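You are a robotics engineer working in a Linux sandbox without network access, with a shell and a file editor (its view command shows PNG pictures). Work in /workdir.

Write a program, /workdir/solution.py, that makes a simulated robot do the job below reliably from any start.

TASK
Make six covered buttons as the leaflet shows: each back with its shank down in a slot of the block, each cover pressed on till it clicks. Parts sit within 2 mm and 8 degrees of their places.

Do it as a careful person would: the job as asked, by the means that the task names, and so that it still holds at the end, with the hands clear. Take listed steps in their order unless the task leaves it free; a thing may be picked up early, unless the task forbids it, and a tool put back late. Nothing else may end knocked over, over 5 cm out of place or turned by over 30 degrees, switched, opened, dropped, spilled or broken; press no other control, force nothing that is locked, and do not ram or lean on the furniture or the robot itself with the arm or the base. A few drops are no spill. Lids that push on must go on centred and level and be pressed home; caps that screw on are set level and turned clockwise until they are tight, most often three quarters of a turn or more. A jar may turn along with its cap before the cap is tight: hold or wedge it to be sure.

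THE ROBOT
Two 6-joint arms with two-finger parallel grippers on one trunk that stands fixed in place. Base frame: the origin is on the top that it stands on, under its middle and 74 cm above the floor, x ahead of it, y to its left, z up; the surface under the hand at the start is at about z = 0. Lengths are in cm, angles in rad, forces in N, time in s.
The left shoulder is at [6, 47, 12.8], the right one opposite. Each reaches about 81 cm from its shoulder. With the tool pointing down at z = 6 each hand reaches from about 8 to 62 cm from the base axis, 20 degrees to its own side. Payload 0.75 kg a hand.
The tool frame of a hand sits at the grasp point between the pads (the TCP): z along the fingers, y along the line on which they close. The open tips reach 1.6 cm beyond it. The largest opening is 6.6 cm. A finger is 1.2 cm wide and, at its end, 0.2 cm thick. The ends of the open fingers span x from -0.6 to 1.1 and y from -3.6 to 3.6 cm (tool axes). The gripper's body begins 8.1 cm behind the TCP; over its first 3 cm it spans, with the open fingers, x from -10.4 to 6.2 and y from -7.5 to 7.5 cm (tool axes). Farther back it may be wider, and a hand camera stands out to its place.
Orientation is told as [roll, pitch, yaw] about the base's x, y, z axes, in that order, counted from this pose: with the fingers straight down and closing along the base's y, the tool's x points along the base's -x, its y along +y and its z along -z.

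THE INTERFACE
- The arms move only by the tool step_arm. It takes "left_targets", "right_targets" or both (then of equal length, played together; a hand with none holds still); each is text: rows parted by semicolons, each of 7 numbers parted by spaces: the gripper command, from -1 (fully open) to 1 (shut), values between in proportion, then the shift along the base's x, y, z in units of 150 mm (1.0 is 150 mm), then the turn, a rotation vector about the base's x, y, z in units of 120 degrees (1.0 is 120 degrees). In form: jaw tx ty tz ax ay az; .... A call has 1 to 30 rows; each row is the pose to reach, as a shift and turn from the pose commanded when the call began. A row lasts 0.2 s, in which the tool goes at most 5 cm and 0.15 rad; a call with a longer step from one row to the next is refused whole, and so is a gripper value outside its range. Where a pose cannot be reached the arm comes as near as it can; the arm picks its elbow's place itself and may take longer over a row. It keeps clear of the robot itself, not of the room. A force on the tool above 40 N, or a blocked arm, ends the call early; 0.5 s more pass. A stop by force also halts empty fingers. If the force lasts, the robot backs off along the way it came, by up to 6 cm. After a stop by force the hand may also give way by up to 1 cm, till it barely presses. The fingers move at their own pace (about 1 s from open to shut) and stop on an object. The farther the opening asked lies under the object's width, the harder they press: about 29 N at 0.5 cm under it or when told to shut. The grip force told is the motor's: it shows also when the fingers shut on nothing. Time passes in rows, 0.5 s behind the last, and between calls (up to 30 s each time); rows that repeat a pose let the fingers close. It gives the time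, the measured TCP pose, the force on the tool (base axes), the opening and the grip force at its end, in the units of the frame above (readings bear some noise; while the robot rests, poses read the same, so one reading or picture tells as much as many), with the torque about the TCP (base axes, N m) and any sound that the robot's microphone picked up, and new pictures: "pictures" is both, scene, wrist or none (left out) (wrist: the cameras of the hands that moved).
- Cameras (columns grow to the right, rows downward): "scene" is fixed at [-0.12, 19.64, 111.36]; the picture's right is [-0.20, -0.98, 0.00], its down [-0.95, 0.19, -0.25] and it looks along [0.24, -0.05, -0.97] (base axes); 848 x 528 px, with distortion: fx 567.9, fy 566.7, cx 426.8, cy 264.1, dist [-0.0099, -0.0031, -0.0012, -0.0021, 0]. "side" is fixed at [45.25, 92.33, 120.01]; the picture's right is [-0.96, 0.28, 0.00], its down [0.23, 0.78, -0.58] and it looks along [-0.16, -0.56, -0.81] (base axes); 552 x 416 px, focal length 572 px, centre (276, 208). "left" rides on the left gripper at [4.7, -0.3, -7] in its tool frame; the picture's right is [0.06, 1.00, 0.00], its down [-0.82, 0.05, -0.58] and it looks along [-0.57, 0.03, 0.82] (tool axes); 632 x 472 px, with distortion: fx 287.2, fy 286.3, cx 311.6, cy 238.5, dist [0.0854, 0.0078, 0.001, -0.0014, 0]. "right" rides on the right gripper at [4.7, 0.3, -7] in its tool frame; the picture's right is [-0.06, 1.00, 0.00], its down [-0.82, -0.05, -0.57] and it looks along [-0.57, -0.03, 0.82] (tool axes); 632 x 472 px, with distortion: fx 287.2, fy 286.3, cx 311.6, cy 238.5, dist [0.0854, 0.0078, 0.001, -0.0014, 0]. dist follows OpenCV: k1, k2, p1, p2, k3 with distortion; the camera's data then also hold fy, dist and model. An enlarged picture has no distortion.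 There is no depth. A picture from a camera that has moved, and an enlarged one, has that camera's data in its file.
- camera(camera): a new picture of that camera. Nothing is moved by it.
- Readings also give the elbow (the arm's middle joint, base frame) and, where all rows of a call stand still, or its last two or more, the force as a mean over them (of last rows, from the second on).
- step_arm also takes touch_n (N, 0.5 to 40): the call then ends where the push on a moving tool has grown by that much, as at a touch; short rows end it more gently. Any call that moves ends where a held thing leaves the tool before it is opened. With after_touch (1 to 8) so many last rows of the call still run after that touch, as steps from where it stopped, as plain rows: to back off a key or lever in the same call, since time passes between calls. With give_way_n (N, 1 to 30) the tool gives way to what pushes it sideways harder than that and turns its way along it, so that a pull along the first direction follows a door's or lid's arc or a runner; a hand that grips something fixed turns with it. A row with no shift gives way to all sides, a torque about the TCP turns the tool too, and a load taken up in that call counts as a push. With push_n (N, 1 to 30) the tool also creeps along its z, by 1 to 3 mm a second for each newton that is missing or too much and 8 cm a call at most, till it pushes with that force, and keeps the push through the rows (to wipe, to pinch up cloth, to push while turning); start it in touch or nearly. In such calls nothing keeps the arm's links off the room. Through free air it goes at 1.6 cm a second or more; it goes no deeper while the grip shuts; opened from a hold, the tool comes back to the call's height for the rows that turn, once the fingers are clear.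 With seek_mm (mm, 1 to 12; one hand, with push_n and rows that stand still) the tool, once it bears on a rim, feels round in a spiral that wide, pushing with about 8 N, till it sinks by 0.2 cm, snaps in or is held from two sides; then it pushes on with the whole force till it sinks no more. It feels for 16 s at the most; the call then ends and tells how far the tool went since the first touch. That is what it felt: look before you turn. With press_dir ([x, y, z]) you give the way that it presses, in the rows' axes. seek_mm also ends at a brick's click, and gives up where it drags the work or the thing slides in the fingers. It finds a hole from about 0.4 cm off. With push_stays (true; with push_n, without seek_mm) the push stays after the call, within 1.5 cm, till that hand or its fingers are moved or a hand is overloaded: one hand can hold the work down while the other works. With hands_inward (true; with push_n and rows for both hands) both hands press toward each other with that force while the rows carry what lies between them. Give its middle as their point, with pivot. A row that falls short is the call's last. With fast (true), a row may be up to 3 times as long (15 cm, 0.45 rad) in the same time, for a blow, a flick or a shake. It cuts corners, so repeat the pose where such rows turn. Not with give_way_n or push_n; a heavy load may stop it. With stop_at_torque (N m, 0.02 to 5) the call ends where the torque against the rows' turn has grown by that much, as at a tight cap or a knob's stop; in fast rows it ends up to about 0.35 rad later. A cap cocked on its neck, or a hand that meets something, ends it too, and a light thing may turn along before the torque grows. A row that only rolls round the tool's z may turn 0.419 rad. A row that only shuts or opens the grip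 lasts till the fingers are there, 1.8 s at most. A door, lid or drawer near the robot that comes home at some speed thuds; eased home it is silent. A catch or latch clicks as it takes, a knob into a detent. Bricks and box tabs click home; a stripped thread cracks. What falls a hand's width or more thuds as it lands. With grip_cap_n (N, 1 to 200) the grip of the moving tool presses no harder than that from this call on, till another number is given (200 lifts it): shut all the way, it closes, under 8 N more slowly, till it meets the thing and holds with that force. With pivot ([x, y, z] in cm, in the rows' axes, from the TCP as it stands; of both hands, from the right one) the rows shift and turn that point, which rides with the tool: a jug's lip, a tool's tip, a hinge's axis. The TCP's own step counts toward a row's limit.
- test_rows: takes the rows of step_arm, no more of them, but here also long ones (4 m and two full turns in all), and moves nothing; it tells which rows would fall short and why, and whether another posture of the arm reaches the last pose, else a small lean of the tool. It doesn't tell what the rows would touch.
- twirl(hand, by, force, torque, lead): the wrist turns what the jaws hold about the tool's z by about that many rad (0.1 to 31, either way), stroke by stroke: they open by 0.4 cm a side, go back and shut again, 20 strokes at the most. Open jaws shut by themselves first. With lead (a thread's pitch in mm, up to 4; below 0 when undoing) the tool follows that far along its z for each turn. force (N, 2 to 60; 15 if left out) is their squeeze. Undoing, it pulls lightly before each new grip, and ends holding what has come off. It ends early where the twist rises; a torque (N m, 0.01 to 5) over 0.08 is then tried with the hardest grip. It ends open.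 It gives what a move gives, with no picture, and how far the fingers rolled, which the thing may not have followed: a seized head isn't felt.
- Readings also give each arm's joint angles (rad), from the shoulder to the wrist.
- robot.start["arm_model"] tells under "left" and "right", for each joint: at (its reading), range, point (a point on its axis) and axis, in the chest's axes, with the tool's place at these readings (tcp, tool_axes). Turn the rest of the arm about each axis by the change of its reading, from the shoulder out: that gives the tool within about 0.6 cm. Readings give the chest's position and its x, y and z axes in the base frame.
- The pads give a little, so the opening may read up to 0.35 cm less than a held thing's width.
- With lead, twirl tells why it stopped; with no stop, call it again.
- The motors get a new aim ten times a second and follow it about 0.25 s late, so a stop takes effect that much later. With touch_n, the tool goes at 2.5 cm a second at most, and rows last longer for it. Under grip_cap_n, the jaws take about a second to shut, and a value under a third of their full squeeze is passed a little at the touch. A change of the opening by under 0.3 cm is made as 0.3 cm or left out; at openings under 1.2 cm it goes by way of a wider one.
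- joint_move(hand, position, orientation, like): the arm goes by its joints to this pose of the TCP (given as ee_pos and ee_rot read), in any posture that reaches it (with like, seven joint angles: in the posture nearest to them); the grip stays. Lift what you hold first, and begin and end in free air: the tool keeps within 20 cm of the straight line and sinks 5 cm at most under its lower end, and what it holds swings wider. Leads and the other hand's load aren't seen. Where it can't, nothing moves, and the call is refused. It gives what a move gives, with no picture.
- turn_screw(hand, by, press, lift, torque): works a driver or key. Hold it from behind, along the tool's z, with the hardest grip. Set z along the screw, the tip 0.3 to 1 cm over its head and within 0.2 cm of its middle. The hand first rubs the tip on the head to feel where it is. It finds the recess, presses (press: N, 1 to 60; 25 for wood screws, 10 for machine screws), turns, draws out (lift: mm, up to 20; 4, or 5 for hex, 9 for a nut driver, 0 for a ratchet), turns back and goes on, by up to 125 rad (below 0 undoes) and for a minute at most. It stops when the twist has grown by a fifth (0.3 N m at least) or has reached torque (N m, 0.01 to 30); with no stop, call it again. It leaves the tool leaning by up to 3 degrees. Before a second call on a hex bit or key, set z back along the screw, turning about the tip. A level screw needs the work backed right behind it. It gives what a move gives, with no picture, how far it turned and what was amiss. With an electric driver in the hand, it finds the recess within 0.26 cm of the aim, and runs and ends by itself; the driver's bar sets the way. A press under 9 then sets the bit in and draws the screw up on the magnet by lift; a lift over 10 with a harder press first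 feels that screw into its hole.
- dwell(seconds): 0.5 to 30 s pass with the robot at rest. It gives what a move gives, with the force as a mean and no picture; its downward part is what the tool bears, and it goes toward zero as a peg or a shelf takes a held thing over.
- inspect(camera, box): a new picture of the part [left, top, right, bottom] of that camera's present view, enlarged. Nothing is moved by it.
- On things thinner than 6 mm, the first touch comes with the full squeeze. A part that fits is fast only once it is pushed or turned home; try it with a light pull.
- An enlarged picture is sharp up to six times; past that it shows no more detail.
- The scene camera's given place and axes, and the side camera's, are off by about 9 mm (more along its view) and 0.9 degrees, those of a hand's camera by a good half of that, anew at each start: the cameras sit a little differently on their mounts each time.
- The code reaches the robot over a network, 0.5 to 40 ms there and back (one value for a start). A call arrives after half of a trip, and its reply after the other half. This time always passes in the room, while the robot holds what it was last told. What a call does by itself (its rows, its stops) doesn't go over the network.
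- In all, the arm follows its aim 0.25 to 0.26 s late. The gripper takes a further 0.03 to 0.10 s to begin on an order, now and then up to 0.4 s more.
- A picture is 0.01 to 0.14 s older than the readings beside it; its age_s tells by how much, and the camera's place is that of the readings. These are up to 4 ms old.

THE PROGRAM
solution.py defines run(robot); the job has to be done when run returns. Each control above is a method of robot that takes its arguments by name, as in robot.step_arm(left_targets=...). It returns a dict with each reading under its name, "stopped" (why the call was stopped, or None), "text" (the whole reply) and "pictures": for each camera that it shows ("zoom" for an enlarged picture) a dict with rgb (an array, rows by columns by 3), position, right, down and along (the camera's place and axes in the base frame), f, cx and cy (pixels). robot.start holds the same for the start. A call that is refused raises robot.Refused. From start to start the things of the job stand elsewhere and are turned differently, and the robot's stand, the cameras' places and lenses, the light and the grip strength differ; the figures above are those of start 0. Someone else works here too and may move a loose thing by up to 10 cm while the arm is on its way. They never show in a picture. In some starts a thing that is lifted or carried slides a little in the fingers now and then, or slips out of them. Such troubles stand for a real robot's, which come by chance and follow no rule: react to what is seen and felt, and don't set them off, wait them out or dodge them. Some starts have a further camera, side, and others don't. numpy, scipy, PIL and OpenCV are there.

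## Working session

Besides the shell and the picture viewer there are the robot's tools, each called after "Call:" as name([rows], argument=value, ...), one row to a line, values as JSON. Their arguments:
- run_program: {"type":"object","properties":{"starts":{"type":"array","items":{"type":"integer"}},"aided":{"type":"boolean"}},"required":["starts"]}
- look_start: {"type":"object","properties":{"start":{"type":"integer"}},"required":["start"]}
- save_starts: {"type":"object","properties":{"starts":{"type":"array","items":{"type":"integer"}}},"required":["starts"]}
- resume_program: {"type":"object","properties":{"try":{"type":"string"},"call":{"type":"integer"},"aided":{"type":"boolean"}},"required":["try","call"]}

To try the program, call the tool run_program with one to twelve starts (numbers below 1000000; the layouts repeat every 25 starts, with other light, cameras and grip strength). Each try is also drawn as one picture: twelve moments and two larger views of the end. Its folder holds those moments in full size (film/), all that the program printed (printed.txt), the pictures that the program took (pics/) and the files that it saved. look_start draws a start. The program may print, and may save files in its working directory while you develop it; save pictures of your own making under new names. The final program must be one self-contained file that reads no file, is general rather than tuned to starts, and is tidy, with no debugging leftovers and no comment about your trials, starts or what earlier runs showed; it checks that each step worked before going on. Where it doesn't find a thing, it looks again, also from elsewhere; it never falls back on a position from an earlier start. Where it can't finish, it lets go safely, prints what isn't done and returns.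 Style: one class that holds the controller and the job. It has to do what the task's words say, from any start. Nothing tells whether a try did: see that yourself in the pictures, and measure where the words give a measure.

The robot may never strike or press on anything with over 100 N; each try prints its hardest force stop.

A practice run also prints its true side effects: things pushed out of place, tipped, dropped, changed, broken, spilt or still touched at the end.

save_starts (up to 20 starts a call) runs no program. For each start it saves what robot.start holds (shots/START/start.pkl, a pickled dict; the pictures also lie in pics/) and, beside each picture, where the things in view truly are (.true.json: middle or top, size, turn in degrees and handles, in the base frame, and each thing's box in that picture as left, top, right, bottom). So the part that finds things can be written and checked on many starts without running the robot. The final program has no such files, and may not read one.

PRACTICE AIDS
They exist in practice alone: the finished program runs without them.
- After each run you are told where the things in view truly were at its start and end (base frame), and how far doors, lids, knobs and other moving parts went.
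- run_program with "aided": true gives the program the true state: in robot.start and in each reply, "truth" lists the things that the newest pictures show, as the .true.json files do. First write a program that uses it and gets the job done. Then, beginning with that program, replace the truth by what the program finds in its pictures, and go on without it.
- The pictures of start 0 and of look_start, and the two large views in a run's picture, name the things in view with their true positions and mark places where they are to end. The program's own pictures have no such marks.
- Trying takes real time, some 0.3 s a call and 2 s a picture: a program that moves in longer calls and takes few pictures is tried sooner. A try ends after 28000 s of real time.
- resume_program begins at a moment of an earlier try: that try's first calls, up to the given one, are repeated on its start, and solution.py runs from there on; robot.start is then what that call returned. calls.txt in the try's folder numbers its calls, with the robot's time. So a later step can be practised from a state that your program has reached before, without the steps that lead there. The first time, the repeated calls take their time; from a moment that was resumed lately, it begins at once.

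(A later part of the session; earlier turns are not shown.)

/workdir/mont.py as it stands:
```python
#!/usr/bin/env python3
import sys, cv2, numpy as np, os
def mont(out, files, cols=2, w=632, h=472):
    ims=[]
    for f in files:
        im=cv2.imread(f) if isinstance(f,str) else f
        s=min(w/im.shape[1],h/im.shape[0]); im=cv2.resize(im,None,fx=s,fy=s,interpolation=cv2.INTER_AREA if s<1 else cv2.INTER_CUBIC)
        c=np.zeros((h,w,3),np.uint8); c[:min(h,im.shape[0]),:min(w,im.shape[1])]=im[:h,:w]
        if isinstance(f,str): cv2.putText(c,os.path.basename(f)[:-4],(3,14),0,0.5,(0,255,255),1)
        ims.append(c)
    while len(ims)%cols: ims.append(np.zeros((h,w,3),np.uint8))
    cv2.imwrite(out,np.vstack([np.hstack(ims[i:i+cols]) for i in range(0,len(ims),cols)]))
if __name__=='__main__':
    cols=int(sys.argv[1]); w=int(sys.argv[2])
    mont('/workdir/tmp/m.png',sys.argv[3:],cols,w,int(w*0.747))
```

Call:
run_program(starts=[2,9,10,15], aided=true)

```text
start 2: the program ran to its end; ended at 62 s after 73 calls; force stops 0; side effects: none; picture: runs/006_start2/film.png
truly, at the start (base frame, cm): large button back middle [13.5, 4.4, 0.8], turned -90.0 degrees; large button back middle [32.7, 34.0, 1.6], turned 0.0 degrees; large button back middle [45.0, 46.4, 0.8], turned 114.0 degrees; small button back middle [32.7, 41.2, 1.6], turned 0.0 degrees; small button back middle [17.9, 13.9, 0.8], turned 166.0 degrees; small button back middle [21.3, 34.0, 1.6], turned 6.0 degrees; blue button cover middle [38.6, -17.0, 1.1], turned 26.0 degrees; yellow button cover middle [28.9, -7.9, 1.5], turned -153.0 degrees; red button cover middle [8.9, -2.0, 0.7], turned 90.0 degrees; green button cover middle [24.7, -23.2, 1.5], turned -90.0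 degrees; pink button cover middle [32.7, -16.0, 1.5], turned -90.0 degrees; orange button cover middle [14.6, -17.0, 0.7], turned -68.0 degrees; button leaflet middle [50.4, 9.6, 13.3], turned -95.0 degrees; cover board middle [28.7, -16.0, 0.4], turned -90.0 degrees; button block middle [28.7, 9.0, 1.0], turned -90.0 degrees; back board middle [28.7, 34.0, 0.8], turned -90.0 degrees
truly, at the end (base frame, cm): large button back middle [13.5, 4.4, 0.8], turned -90.0 degrees; large button back middle [32.7, 34.0, 1.6], turned 0.0 degrees; large button back middle [45.0, 46.4, 0.8], turned 114.0 degrees; small button back middle [32.7, 41.2, 1.6], turned 0.0 degrees; small button back middle [17.9, 13.9, 0.8], turned 166.0 degrees; small button back middle [21.3, 34.0, 1.6], turned 6.0 degrees; blue button cover middle [38.6, -17.0, 1.1], turned 26.0 degrees; yellow button cover middle [28.9, -7.9, 1.5], turned -153.0 degrees; red button cover middle [8.9, -2.0, 0.7], turned 90.0 degrees; green button cover middle [24.7, -23.2, 1.5], turned -90.0 degrees; pink button cover middle [32.7, -16.0, 1.5], turned -90.0 degrees; orange button cover middle [14.6, -17.0, 0.7], turned -68.0 degrees; back board middle [28.7, 34.0, 0.8], turned -90.0 degrees; button block middle [28.7, 9.0, 1.0], turned -90.0 degrees; cover board middle [28.7, -16.0, 0.4], turned -90.0 degrees; button leaflet middle [50.4, 9.6, 13.3], turned -95.0 degrees
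t 15.001757860183716
t 53.56052374839783
t 93.0256712436676

start 9: the program ran to its end; ended at 65 s after 73 calls; force stops 0; side effects: none; picture: runs/006_start9/film.png
truly, at the start (base frame, cm): large button back middle [19.9, 50.3, 0.8], turned 34.0 degrees; large button back middle [37.7, 44.0, 1.6], turned 0.0 degrees; large button back middle [27.3, 54.3, 1.6], turned -136.0 degrees; small button back middle [37.7, 51.2, 1.6], turned 0.0 degrees; small button back middle [50.0, 54.7, 0.8], turned 74.0 degrees; small button back middle [30.2, 62.5, 0.8], turned -26.0 degrees; blue button cover middle [56.5, -16.1, 0.7], turned 62.0 degrees; yellow button cover middle [24.3, -24.5, 0.7], turned -76.0 degrees; red button cover middle [19.2, 0.8, 0.7], turned -64.0 degrees; green button cover middle [30.4, -14.4, 1.5], turned -95.0 degrees; pink button cover middle [39.0, -8.0, 1.5], turned -95.0 degrees; orange button cover middle [19.6, 9.2, 0.7], turned 2.0 degrees; orange neckerchief middle [36.4, -42.4, 2.0], its own corners [[34.7, -55.5, 0.1], [40.9, -42.5, 0.1], [42.8, -28.0, 0.1], [24.0, -40.4, 0.1]], 24% lying open; back board middle [33.7, 44.0, 0.8], turned -90.0 degrees; button block middle [33.7, 19.0, 1.0], turned -90.0 degrees; button leaflet middle [57.6, 18.3, 13.3], turned -87.0 degrees
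truly, at the end (base frame, cm): large button back middle [19.9, 50.3, 0.8], turned 34.0 degrees; large button back middle [37.7, 44.0, 1.6], turned 0.0 degrees; large button back middle [27.3, 54.3, 1.6], turned -136.0 degrees; small button back middle [37.7, 51.2, 1.6], turned 0.0 degrees; small button back middle [50.0, 54.7, 0.8], turned 74.0 degrees; small button back middle [30.2, 62.5, 0.8], turned -26.0 degrees; blue button cover middle [56.5, -16.1, 0.7], turned 62.0 degrees; yellow button cover middle [24.3, -24.5, 0.7], turned -76.0 degrees; red button cover middle [19.2, 0.8, 0.7], turned -64.0 degrees; green button cover middle [30.4, -14.4, 1.5], turned -95.0 degrees; pink button cover middle [39.0, -8.0, 1.5], turned -95.0 degrees; orange button cover middle [19.6, 9.2, 0.7], turned 2.0 degrees; cover board middle [35.0, -7.6, 0.4], turned -95.0 degrees; back board middle [33.7, 44.0, 0.8], turned -90.0 degrees; button block middle [33.7, 19.0, 1.0], turned -90.0 degrees; button leaflet middle [57.6, 18.3, 13.3], turned -87.0 degrees
t 11.403903484344482
t 52.47623872756958
t 95.15350079536438

start 10: the program ran to its end; ended at 64 s after 73 calls; force stops 0; side effects: none; picture: runs/006_start10/film.png
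truly, at the start (base frame, cm): large button back middle [57.2, 45.4, 0.8], turned 78.0 degrees; large button back middle [37.7, 39.0, 1.6], turned 0.0 degrees; large button back middle [25.7, 32.3, 1.4], turned -87.0 degrees; small button back middle [37.7, 46.2, 1.6], turned 0.0 degrees; small button back middle [23.4, 54.1, 0.8], turned 11.0 degrees; small button back middle [23.0, 24.3, 0.8], turned -129.0 degrees; blue button cover middle [49.2, -13.3, 0.7], turned -130.0 degrees; yellow button cover middle [20.7, 3.5, 0.7], turned 9.0 degrees; red button cover middle [21.2, -20.5, 0.7], turned 169.0 degrees; green button cover middle [29.7, -18.2, 1.5], turned -90.0 degrees; pink button cover middle [37.7, -11.0, 1.5], turned -90.0 degrees; orange button cover middle [11.3, -5.2, 0.7], turned -47.0 degrees; cover board middle [33.7, -11.0, 0.4], turned -90.0 degrees; back board middle [33.7, 39.0, 0.8], turned -90.0 degrees; button block middle [33.7, 14.0, 1.0], turned -90.0 degrees; button leaflet middle [57.7, 15.0, 13.3], turned -95.0 degrees
truly, at the end (base frame, cm): large button back middle [57.2, 45.4, 0.8], turned 78.0 degrees; large button back middle [37.7, 39.0, 1.6], turned 0.0 degrees; large button back middle [25.7, 32.3, 1.4], turned -87.0 degrees; small button back middle [37.7, 46.2, 1.6], turned 0.0 degrees; small button back middle [23.4, 54.1, 0.8], turned 11.0 degrees; small button back middle [23.0, 24.3, 0.8], turned -129.0 degrees; blue button cover middle [49.2, -13.3, 0.7], turned -130.0 degrees; yellow button cover middle [20.7, 3.5, 0.7], turned 9.0 degrees; red button cover middle [21.2, -20.5, 0.7], turned 169.0 degrees; green button cover middle [29.7, -18.2, 1.5], turned -90.0 degrees; pink button cover middle [37.7,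 -11.0, 1.5], turned -90.0 degrees; orange button cover middle [11.3, -5.2, 0.7], turned -47.0 degrees; back board middle [33.7, 39.0, 0.8], turned -90.0 degrees; cover board middle [33.7, -11.0, 0.4], turned -90.0 degrees; button block middle [33.7, 14.0, 1.0], turned -90.0 degrees; button leaflet middle [57.7, 15.0, 13.3], turned -95.0 degrees
t 13.643185377120972
t 50.74447536468506
t 92.2232277393341

start 15: the program ran to its end; ended at 67 s after 73 calls; force stops 0; side effects: none; picture: runs/006_start15/film.png
truly, at the start (base frame, cm): large button back middle [47.1, 37.4, 0.8], turned -170.0 degrees; large button back middle [37.7, 34.0, 1.6], turned 0.0 degrees; large button back middle [14.7, 19.0, 0.8], turned -132.0 degrees; small button back middle [37.7, 41.2, 1.6], turned 0.0 degrees; small button back middle [58.0, 42.6, 0.8], turned 170.0 degrees; small button back middle [40.1, 58.8, 0.8], turned 144.0 degrees; blue button cover middle [54.3, -19.7, 0.7], turned -154.0 degrees; yellow button cover middle [18.4, 3.0, 0.7], turned -176.0 degrees; red button cover middle [29.7, -16.0, 1.5], turned -90.0 degrees; green button cover middle [29.7, -23.2, 1.5], turned -90.0 degrees; pink button cover middle [37.7, -16.0, 1.5], turned -90.0 degrees; orange button cover middle [47.3, -20.3, 0.7], turned -176.0 degrees; back board middle [33.7, 34.0, 0.8], turned -90.0 degrees; cover board middle [33.7, -16.0, 0.4], turned -90.0 degrees; button block middle [33.7, 9.0, 1.0], turned -90.0 degrees; button leaflet middle [56.9, 11.0, 13.3], turned -95.0 degrees
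truly, at the end (base frame, cm): large button back middle [47.1, 37.4, 0.8], turned -170.0 degrees; large button back middle [37.7, 34.0, 1.6], turned 0.0 degrees; large button back middle [14.7, 19.0, 0.8], turned -132.0 degrees; small button back middle [37.7, 41.2, 1.6], turned 0.0 degrees; small button back middle [58.0, 42.6, 0.8], turned 170.0 degrees; small button back middle [40.1, 58.8, 0.8], turned 144.0 degrees; blue button cover middle [54.3, -19.7, 0.7], turned -154.0 degrees; yellow button cover middle [18.4, 3.0, 0.7], turned -176.0 degrees; red button cover middle [29.7, -16.0, 1.5], turned -90.0 degrees; green button cover middle [29.7, -23.2, 1.5], turned -90.0 degrees; pink button cover middle [37.7, -16.0, 1.5], turned -90.0 degrees; orange button cover middle [47.3, -20.3, 0.7], turned -176.0 degrees; cover board middle [33.7, -16.0, 0.4], turned -90.0 degrees; back board middle [33.7, 34.0, 0.8], turned -90.0 degrees; button block middle [33.7, 9.0, 1.0], turned -90.0 degrees; button leaflet middle [56.9, 11.0, 13.3], turned -95.0 degrees
t 14.194867610931396
t 52.696495056152344
t 96.44225144386292
```

```bash
ls /workdir/runs; du -sh /workdir/runs; df -h /workdir
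```

```text
003_start4
004_start4
005_start4
006_start10
006_start15
006_start2
006_start9
322M	/workdir/runs
Filesystem      Size  Used Avail Use% Mounted on
/dev/vda        252G  1.9G   80G   3% /
```

Call:
run_program(starts=[3,8,13,19,22,24], aided=true)

```text
start 3: the program ran to its end; ended at 67 s after 73 calls; force stops 0; side effects: none; picture: runs/007_start3/film.png
truly, at the start (base frame, cm): large button back middle [56.6, 41.7, 0.8], turned 140.0 degrees; large button back middle [37.7, 39.0, 1.6], turned 0.0 degrees; large button back middle [16.0, 7.2, 0.8], turned -46.0 degrees; small button back middle [37.7, 46.2, 1.6], turned 0.0 degrees; small button back middle [32.8, 30.0, 1.5], turned 62.0 degrees; small button back middle [46.9, 61.2, 0.8], turned -85.0 degrees; blue button cover middle [58.7, -13.9, 0.7], turned -154.0 degrees; yellow button cover middle [20.2, 17.4, 0.7], turned 130.0 degrees; red button cover middle [17.9, -24.8, 0.7], turned 63.0 degrees; green button cover middle [29.8, -19.6, 1.5], turned -89.0 degrees; pink button cover middle [37.6, -12.2, 1.5], turned -89.0 degrees; orange button cover middle [40.1, -3.3, 1.5], turned -50.0 degrees; cover board middle [33.6, -12.3, 0.4], turned -89.0 degrees; button block middle [33.7, 14.0, 1.0], turned -90.0 degrees; button leaflet middle [57.5, 12.7, 13.3], turned -84.0 degrees; back board middle [33.7, 39.0, 0.8], turned -90.0 degrees
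truly, at the end (base frame, cm): large button back middle [56.6, 41.7, 0.8], turned 140.0 degrees; large button back middle [37.7, 39.0, 1.6], turned 0.0 degrees; large button back middle [16.0, 7.2, 0.8], turned -46.0 degrees; small button back middle [37.7, 46.2, 1.6], turned 0.0 degrees; small button back middle [32.8, 30.0, 1.5], turned 62.0 degrees; small button back middle [46.9, 61.2, 0.8], turned -85.0 degrees; blue button cover middle [58.7, -13.9, 0.7], turned -154.0 degrees; yellow button cover middle [20.2, 17.4, 0.7], turned 130.0 degrees; red button cover middle [17.9, -24.8, 0.7], turned 63.0 degrees; green button cover middle [29.8, -19.6, 1.5], turned -89.0 degrees; pink button cover middle [37.6, -12.2, 1.5], turned -89.0 degrees; orange button cover middle [40.1, -3.3, 1.5], turned -50.0 degrees; cover board middle [33.6, -12.3, 0.4], turned -89.0 degrees; back board middle [33.7, 39.0, 0.8], turned -90.0 degrees; button block middle [33.7, 14.0, 1.0], turned -90.0 degrees; button leaflet middle [57.5, 12.7, 13.3], turned -84.0 degrees
t 17.203553676605225
t 61.39361214637756
t 106.1878662109375

start 8: the program ran to its end; ended at 62 s after 73 calls; force stops 0; side effects: none; picture: runs/007_start8/film.png
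truly, at the start (base frame, cm): large button back middle [17.9, 21.5, 0.8], turned 152.0 degrees; large button back middle [37.3, 41.1, 1.6], turned -6.0 degrees; large button back middle [25.6, 33.6, 1.6], turned 27.0 degrees; small button back middle [38.0, 48.3, 1.6], turned -6.0 degrees; small button back middle [52.0, 43.2, 0.8], turned 14.0 degrees; small button back middle [39.2, 32.2, 1.5], turned 101.0 degrees; blue button cover middle [47.0, -13.2, 0.7], turned -6.0 degrees; yellow button cover middle [21.4, -7.1, 0.7], turned -24.0 degrees; red button cover middle [20.6, 10.6, 0.7], turned 4.0 degrees; green button cover middle [29.7, -18.2, 1.5], turned -90.0 degrees; pink button cover middle [37.7, -11.0, 1.5], turned -90.0 degrees; orange button cover middle [49.7, -22.2, 0.7], turned 45.0 degrees; cover board middle [33.7, -11.0, 0.4], turned -90.0 degrees; back board middle [33.3, 41.5, 0.8], turned -96.0 degrees; button block middle [33.7, 14.0, 1.0], turned -90.0 degrees; button leaflet middle [54.5, 14.5, 13.3], turned -90.0 degrees
truly, at the end (base frame, cm): large button back middle [17.9, 21.5, 0.8], turned 152.0 degrees; large button back middle [37.3, 41.1, 1.6], turned -6.0 degrees; large button back middle [25.6, 33.6, 1.6], turned 27.0 degrees; small button back middle [38.0, 48.3, 1.6], turned -6.0 degrees; small button back middle [52.0, 43.2, 0.8], turned 14.0 degrees; small button back middle [39.2, 32.2, 1.5], turned 101.0 degrees; blue button cover middle [47.0, -13.2, 0.7], turned -6.0 degrees; yellow button cover middle [21.4, -7.1, 0.7], turned -24.0 degrees; red button cover middle [20.6, 10.6, 0.7], turned 4.0 degrees; green button cover middle [29.7, -18.2, 1.5], turned -90.0 degrees; pink button cover middle [37.7, -11.0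, 1.5], turned -90.0 degrees; orange button cover middle [49.7, -22.2, 0.7], turned 45.0 degrees; back board middle [33.3, 41.5, 0.8], turned -96.0 degrees; cover board middle [33.7, -11.0, 0.4], turned -90.0 degrees; button block middle [33.7, 14.0, 1.0], turned -90.0 degrees; button leaflet middle [54.5, 14.5, 13.3], turned -90.0 degrees
t 15.30115818977356
t 55.94932317733765
t 95.51093792915344

start 13: the program ran to its end; ended at 64 s after 73 calls; force stops 0; side effects: none; picture: runs/007_start13/film.png
truly, at the start (base frame, cm): large button back middle [43.5, 38.7, 0.8], turned -49.0 degrees; large button back middle [32.7, 34.0, 1.6], turned 0.0 degrees; large button back middle [13.3, 18.6, 0.8], turned 164.0 degrees; small button back middle [32.7, 41.2, 1.6], turned 0.0 degrees; small button back middle [14.6, 26.0, 0.8], turned 30.0 degrees; small button back middle [24.9, 43.8, 1.5], turned -152.0 degrees; blue button cover middle [54.3, -23.8, 0.7], turned -29.0 degrees; yellow button cover middle [19.5, -8.2, 1.2], turned -170.0 degrees; red button cover middle [11.7, -11.8, 0.7], turned 63.0 degrees; green button cover middle [24.7, -23.2, 1.5], turned -90.0 degrees; pink button cover middle [32.7, -16.0, 1.5], turned -90.0 degrees; orange button cover middle [35.1, -6.9, 1.5], turned 125.0 degrees; cover board middle [28.7, -16.0, 0.4], turned -90.0 degrees; button leaflet middle [50.6, 7.9, 13.3], turned -91.0 degrees; button block middle [28.7, 9.0, 1.0], turned -90.0 degrees; back board middle [28.7, 34.0, 0.8], turned -90.0 degrees
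truly, at the end (base frame, cm): large button back middle [43.5, 38.7, 0.8], turned -49.0 degrees; large button back middle [32.7, 34.0, 1.6], turned 0.0 degrees; large button back middle [13.3, 18.6, 0.8], turned 164.0 degrees; small button back middle [32.7, 41.2, 1.6], turned 0.0 degrees; small button back middle [14.6, 26.0, 0.8], turned 30.0 degrees; small button back middle [24.9, 43.8, 1.5], turned -152.0 degrees; blue button cover middle [54.3, -23.8, 0.7], turned -29.0 degrees; yellow button cover middle [19.5, -8.2, 1.2], turned -170.0 degrees; red button cover middle [11.7, -11.8, 0.7], turned 63.0 degrees; green button cover middle [24.7, -23.2, 1.5], turned -90.0 degrees; pink button cover middle [32.7, -16.0, 1.5], turned -90.0 degrees; orange button cover middle [35.1, -6.9, 1.5], turned 125.0 degrees; cover board middle [28.7, -16.0, 0.4], turned -90.0 degrees; back board middle [28.7, 34.0, 0.8], turned -90.0 degrees; button block middle [28.7, 9.0, 1.0], turned -90.0 degrees; button leaflet middle [50.6, 7.9, 13.3], turned -91.0 degrees
t 17.430588483810425
t 61.14635872840881
t 104.39455699920654

start 19: the program ran to its end; ended at 66 s after 73 calls; force stops 0; side effects: none; picture: runs/007_start19/film.png
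truly, at the start (base frame, cm): large button back middle [52.0, 50.5, 0.8], turned -160.0 degrees; large button back middle [37.7, 39.0, 1.6], turned 0.0 degrees; large button back middle [19.6, 44.7, 0.8], turned 128.0 degrees; small button back middle [37.7, 46.2, 1.6], turned 0.0 degrees; small button back middle [57.9, 43.1, 0.8], turned 82.0 degrees; small button back middle [21.3, 25.8, 0.8], turned -8.0 degrees; blue button cover middle [9.0, -9.9, 0.7], turned 106.0 degrees; yellow button cover middle [33.3, -1.9, 1.5], turned 75.0 degrees; red button cover middle [47.9, -20.9, 0.7], turned -124.0 degrees; green button cover middle [29.7, -18.2, 1.5], turned -90.0 degrees; pink button cover middle [37.7, -11.0, 1.5], turned -90.0 degrees; orange button cover middle [15.2, 4.0, 0.7], turned 176.0 degrees; orange neckerchief middle [36.4, -47.4, 2.0], its own corners [[34.7, -60.5, 0.1], [40.9, -47.5, 0.1], [42.8, -33.0, 0.1], [24.0, -45.4, 0.1]], 24% lying open; back board middle [33.7, 39.0, 0.8], turned -90.0 degrees; button block middle [33.7, 14.0, 1.0], turned -90.0 degrees; button leaflet middle [56.8, 11.3, 13.3], turned -92.0 degrees
truly, at the end (base frame, cm): large button back middle [52.0, 50.5, 0.8], turned -160.0 degrees; large button back middle [37.7, 39.0, 1.6], turned 0.0 degrees; large button back middle [19.6, 44.7, 0.8], turned 128.0 degrees; small button back middle [37.7, 46.2, 1.6], turned 0.0 degrees; small button back middle [57.9, 43.1, 0.8], turned 82.0 degrees; small button back middle [21.3, 25.8, 0.8], turned -8.0 degrees; blue button cover middle [9.0, -9.9, 0.7], turned 106.0 degrees; yellow button cover middle [33.3, -1.9, 1.5], turned 75.0 degrees; red button cover middle [47.9, -20.9, 0.7], turned -124.0 degrees; green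 button cover middle [29.7, -18.2, 1.5], turned -90.0 degrees; pink button cover middle [37.7, -11.0, 1.5], turned -90.0 degrees; orange button cover middle [15.2, 4.0, 0.7], turned 176.0 degrees; cover board middle [33.7, -11.0, 0.4], turned -90.0 degrees; back board middle [33.7, 39.0, 0.8], turned -90.0 degrees; button block middle [33.7, 14.0, 1.0], turned -90.0 degrees; button leaflet middle [56.8, 11.3, 13.3], turned -92.0 degrees
t 15.440199613571167
t 62.23014950752258
t 109.77863883972168

start 22: the program ran to its end; ended at 70 s after 73 calls; force stops 0; side effects: none; picture: runs/007_start22/film.png
truly, at the start (base frame, cm): large button back middle [50.3, 54.4, 0.8], turned -15.0 degrees; large button back middle [37.7, 44.0, 1.6], turned 0.0 degrees; large button back middle [34.6, 64.6, 0.8], turned -50.0 degrees; small button back middle [37.7, 51.2, 1.6], turned 0.0 degrees; small button back middle [20.0, 34.5, 0.8], turned -55.0 degrees; small button back middle [17.8, 4.7, 0.8], turned 143.0 degrees; blue button cover middle [49.3, -22.8, 0.7], turned 99.0 degrees; yellow button cover middle [25.4, 4.4, 1.2], turned 159.0 degrees; red button cover middle [48.7, -11.0, 0.7], turned 140.0 degrees; green button cover middle [29.7, -13.2, 1.5], turned -90.0 degrees; pink button cover middle [37.7, -6.0, 1.5], turned -90.0 degrees; orange button cover middle [17.8, -13.8, 0.7], turned 102.0 degrees; cover board middle [33.7, -6.0, 0.4], turned -90.0 degrees; back board middle [33.7, 44.0, 0.8], turned -90.0 degrees; button block middle [33.7, 19.0, 1.0], turned -90.0 degrees; button leaflet middle [58.2, 19.7, 13.3], turned -103.0 degrees
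truly, at the end (base frame, cm): large button back middle [50.3, 54.4, 0.8], turned -15.0 degrees; large button back middle [37.7, 44.0, 1.6], turned 0.0 degrees; large button back middle [34.6, 64.6, 0.8], turned -50.0 degrees; small button back middle [37.7, 51.2, 1.6], turned 0.0 degrees; small button back middle [20.0, 34.5, 0.8], turned -55.0 degrees; small button back middle [17.8, 4.7, 0.8], turned 143.0 degrees; blue button cover middle [49.3, -22.8, 0.7], turned 99.0 degrees; yellow button cover middle [25.4, 4.4, 1.2], turned 159.0 degrees; red button cover middle [48.7, -11.0, 0.7], turned 140.0 degrees; green button cover middle [29.7, -13.2, 1.5], turned -90.0 degrees; pink button cover middle [37.7, -6.0, 1.5], turned -90.0 degrees; orange button cover middle [17.8, -13.8, 0.7], turned 102.0 degrees; cover board middle [33.7, -6.0, 0.4], turned -90.0 degrees; back board middle [33.7, 44.0, 0.8], turned -90.0 degrees; button block middle [33.7, 19.0, 1.0], turned -90.0 degrees; button leaflet middle [58.2, 19.7, 13.3], turned -103.0 degrees
t 18.08867573738098
t 62.211215019226074
t 108.23689436912537

start 24: the program ran to its end; ended at 61 s after 73 calls; force stops 0; side effects: none; picture: runs/007_start24/film.png
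truly, at the start (base frame, cm): large button back middle [27.4, 37.1, 1.6], turned -16.0 degrees; large button back middle [37.7, 39.0, 1.6], turned 0.0 degrees; large button back middle [30.8, 47.8, 1.6], turned 168.0 degrees; small button back middle [37.7, 46.2, 1.6], turned 0.0 degrees; small button back middle [16.2, 29.4, 0.8], turned 180.0 degrees; small button back middle [34.4, 57.2, 0.8], turned 147.0 degrees; blue button cover middle [51.1, -27.8, 0.7], turned 157.0 degrees; yellow button cover middle [18.4, 17.4, 0.7], turned -28.0 degrees; red button cover middle [19.5, 9.4, 0.7], turned -9.0 degrees; green button cover middle [30.4, -17.3, 1.5], turned -92.0 degrees; pink button cover middle [38.6, -10.4, 1.5], turned -92.0 degrees; cover board middle [34.6, -10.3, 0.4], turned -92.0 degrees; button block middle [33.7, 14.0, 1.0], turned -90.0 degrees; button leaflet middle [56.8, 14.7, 13.3], turned -94.0 degrees; back board middle [33.7, 39.0, 0.8], turned -90.0 degrees
truly, at the end (base frame, cm): large button back middle [27.4, 37.1, 1.6], turned -16.0 degrees; large button back middle [37.7, 39.0, 1.6], turned 0.0 degrees; large button back middle [30.8, 47.8, 1.6], turned 168.0 degrees; small button back middle [37.7, 46.2, 1.6], turned 0.0 degrees; small button back middle [16.2, 29.4, 0.8], turned 180.0 degrees; small button back middle [34.4, 57.2, 0.8], turned 147.0 degrees; blue button cover middle [51.1, -27.8, 0.7], turned 157.0 degrees; yellow button cover middle [18.4, 17.4, 0.7], turned -28.0 degrees; red button cover middle [19.5, 9.4, 0.7], turned -9.0 degrees; green button cover middle [30.4, -17.3, 1.5], turned -92.0 degrees; pink button cover middle [39.7, -2.6, 1.5], turned -76.0 degrees; orange button cover middle [19.1,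 -4.3, 0.7], turned 23.0 degrees; back board middle [33.7, 39.0, 0.8], turned -90.0 degrees; cover board middle [34.6, -10.3, 0.4], turned -92.0 degrees; button block middle [33.7, 14.0, 1.0], turned -90.0 degrees; button leaflet middle [56.8, 14.7, 13.3], turned -94.0 degrees
t 14.996513605117798
t 56.879475831985474
t 94.61704087257385
```

```bash
cd /workdir; cat > dev/ds.py <<'E'
import pickle,glob,sys,numpy as np,cv2
sys.path.insert(0,'/workdir')
from mont import mont
def load(pat='00[67]_*'):
    for f in sorted(glob.glob(f'/workdir/runs/{pat}/data.pkl'),key=lambda f:int(f.split('start')[1].split('/')[0])):
        yield int(f.split('start')[1].split('/')[0]),pickle.load(open(f,'rb'))
def lab(im,t):
    im=np.ascontiguousarray(im); s=im.shape[1]/500; cv2.putText(im,str(t),(3,int(28*s)),0,s,(0,255,255),max(1,int(2*s))); return im
E
python3 - <<'E'
import sys; sys.path.insert(0,'/workdir/dev')
from ds import *
ims=[]
for s,d in load('006*'):
    ims+=[lab(p['rgb'][:,:,::-1],s) for p in d['pics'] if p['tag']=='partzoom']
mont('/workdir/tmp/m.png',ims,8,235,176)
E
```

```text
(no output)
```

View /workdir/tmp/m.png

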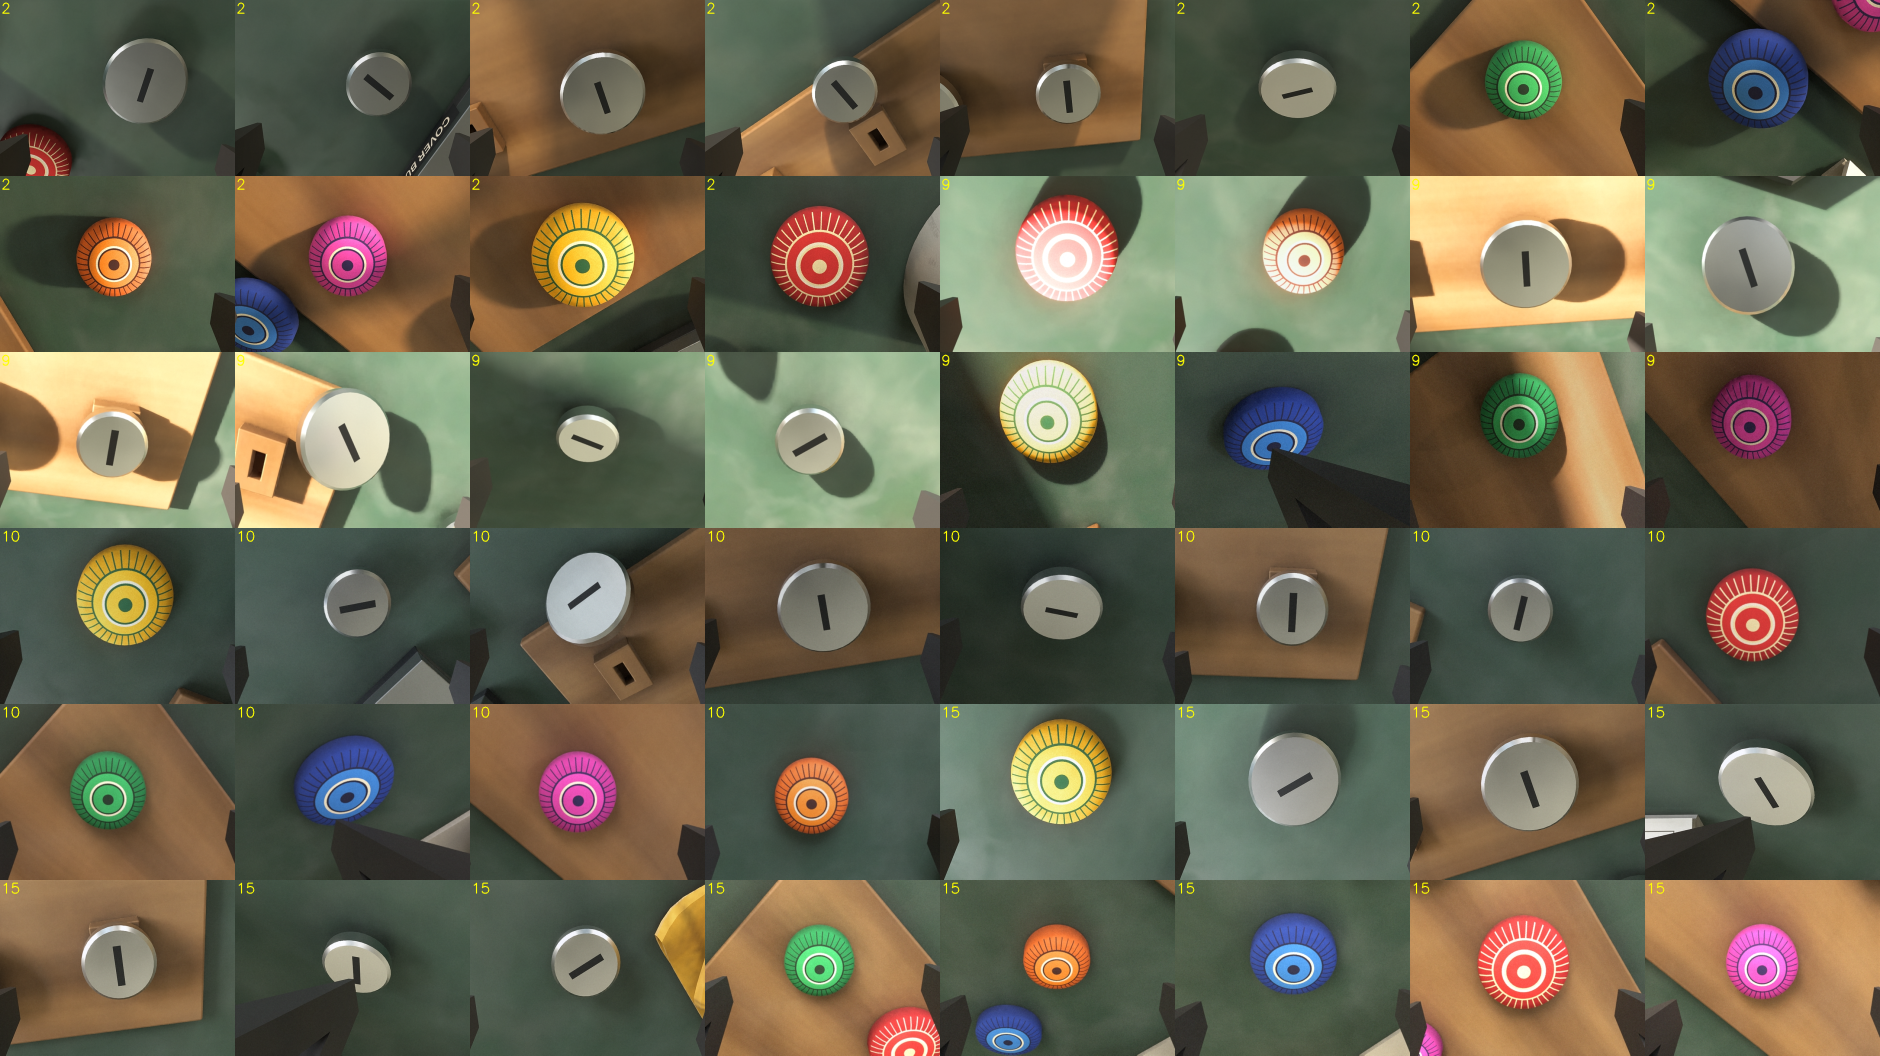

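```bash
cd /workdir; python3 - <<'E'
import sys; sys.path.insert(0,'/workdir/dev')
from ds import *
ims=[];sc=[]
for s,d in load():
    b=[lab(p['rgb'][:,:,::-1],s) for p in d['pics'] if p['tag']=='block']
    if s in(2,9,15,19,24): ims+=[b[i] for i in(0,1,2,4,7,9)]
    sc+=[lab(p['rgb'][:,:,::-1],s) for p in d['pics'] if p['tag']=='scene']
mont('/workdir/tmp/m.png',ims,6,280,209)
mont('/workdir/tmp/m2.png',sc[:9],3,560,349)
E
```

```text
(no output)
```

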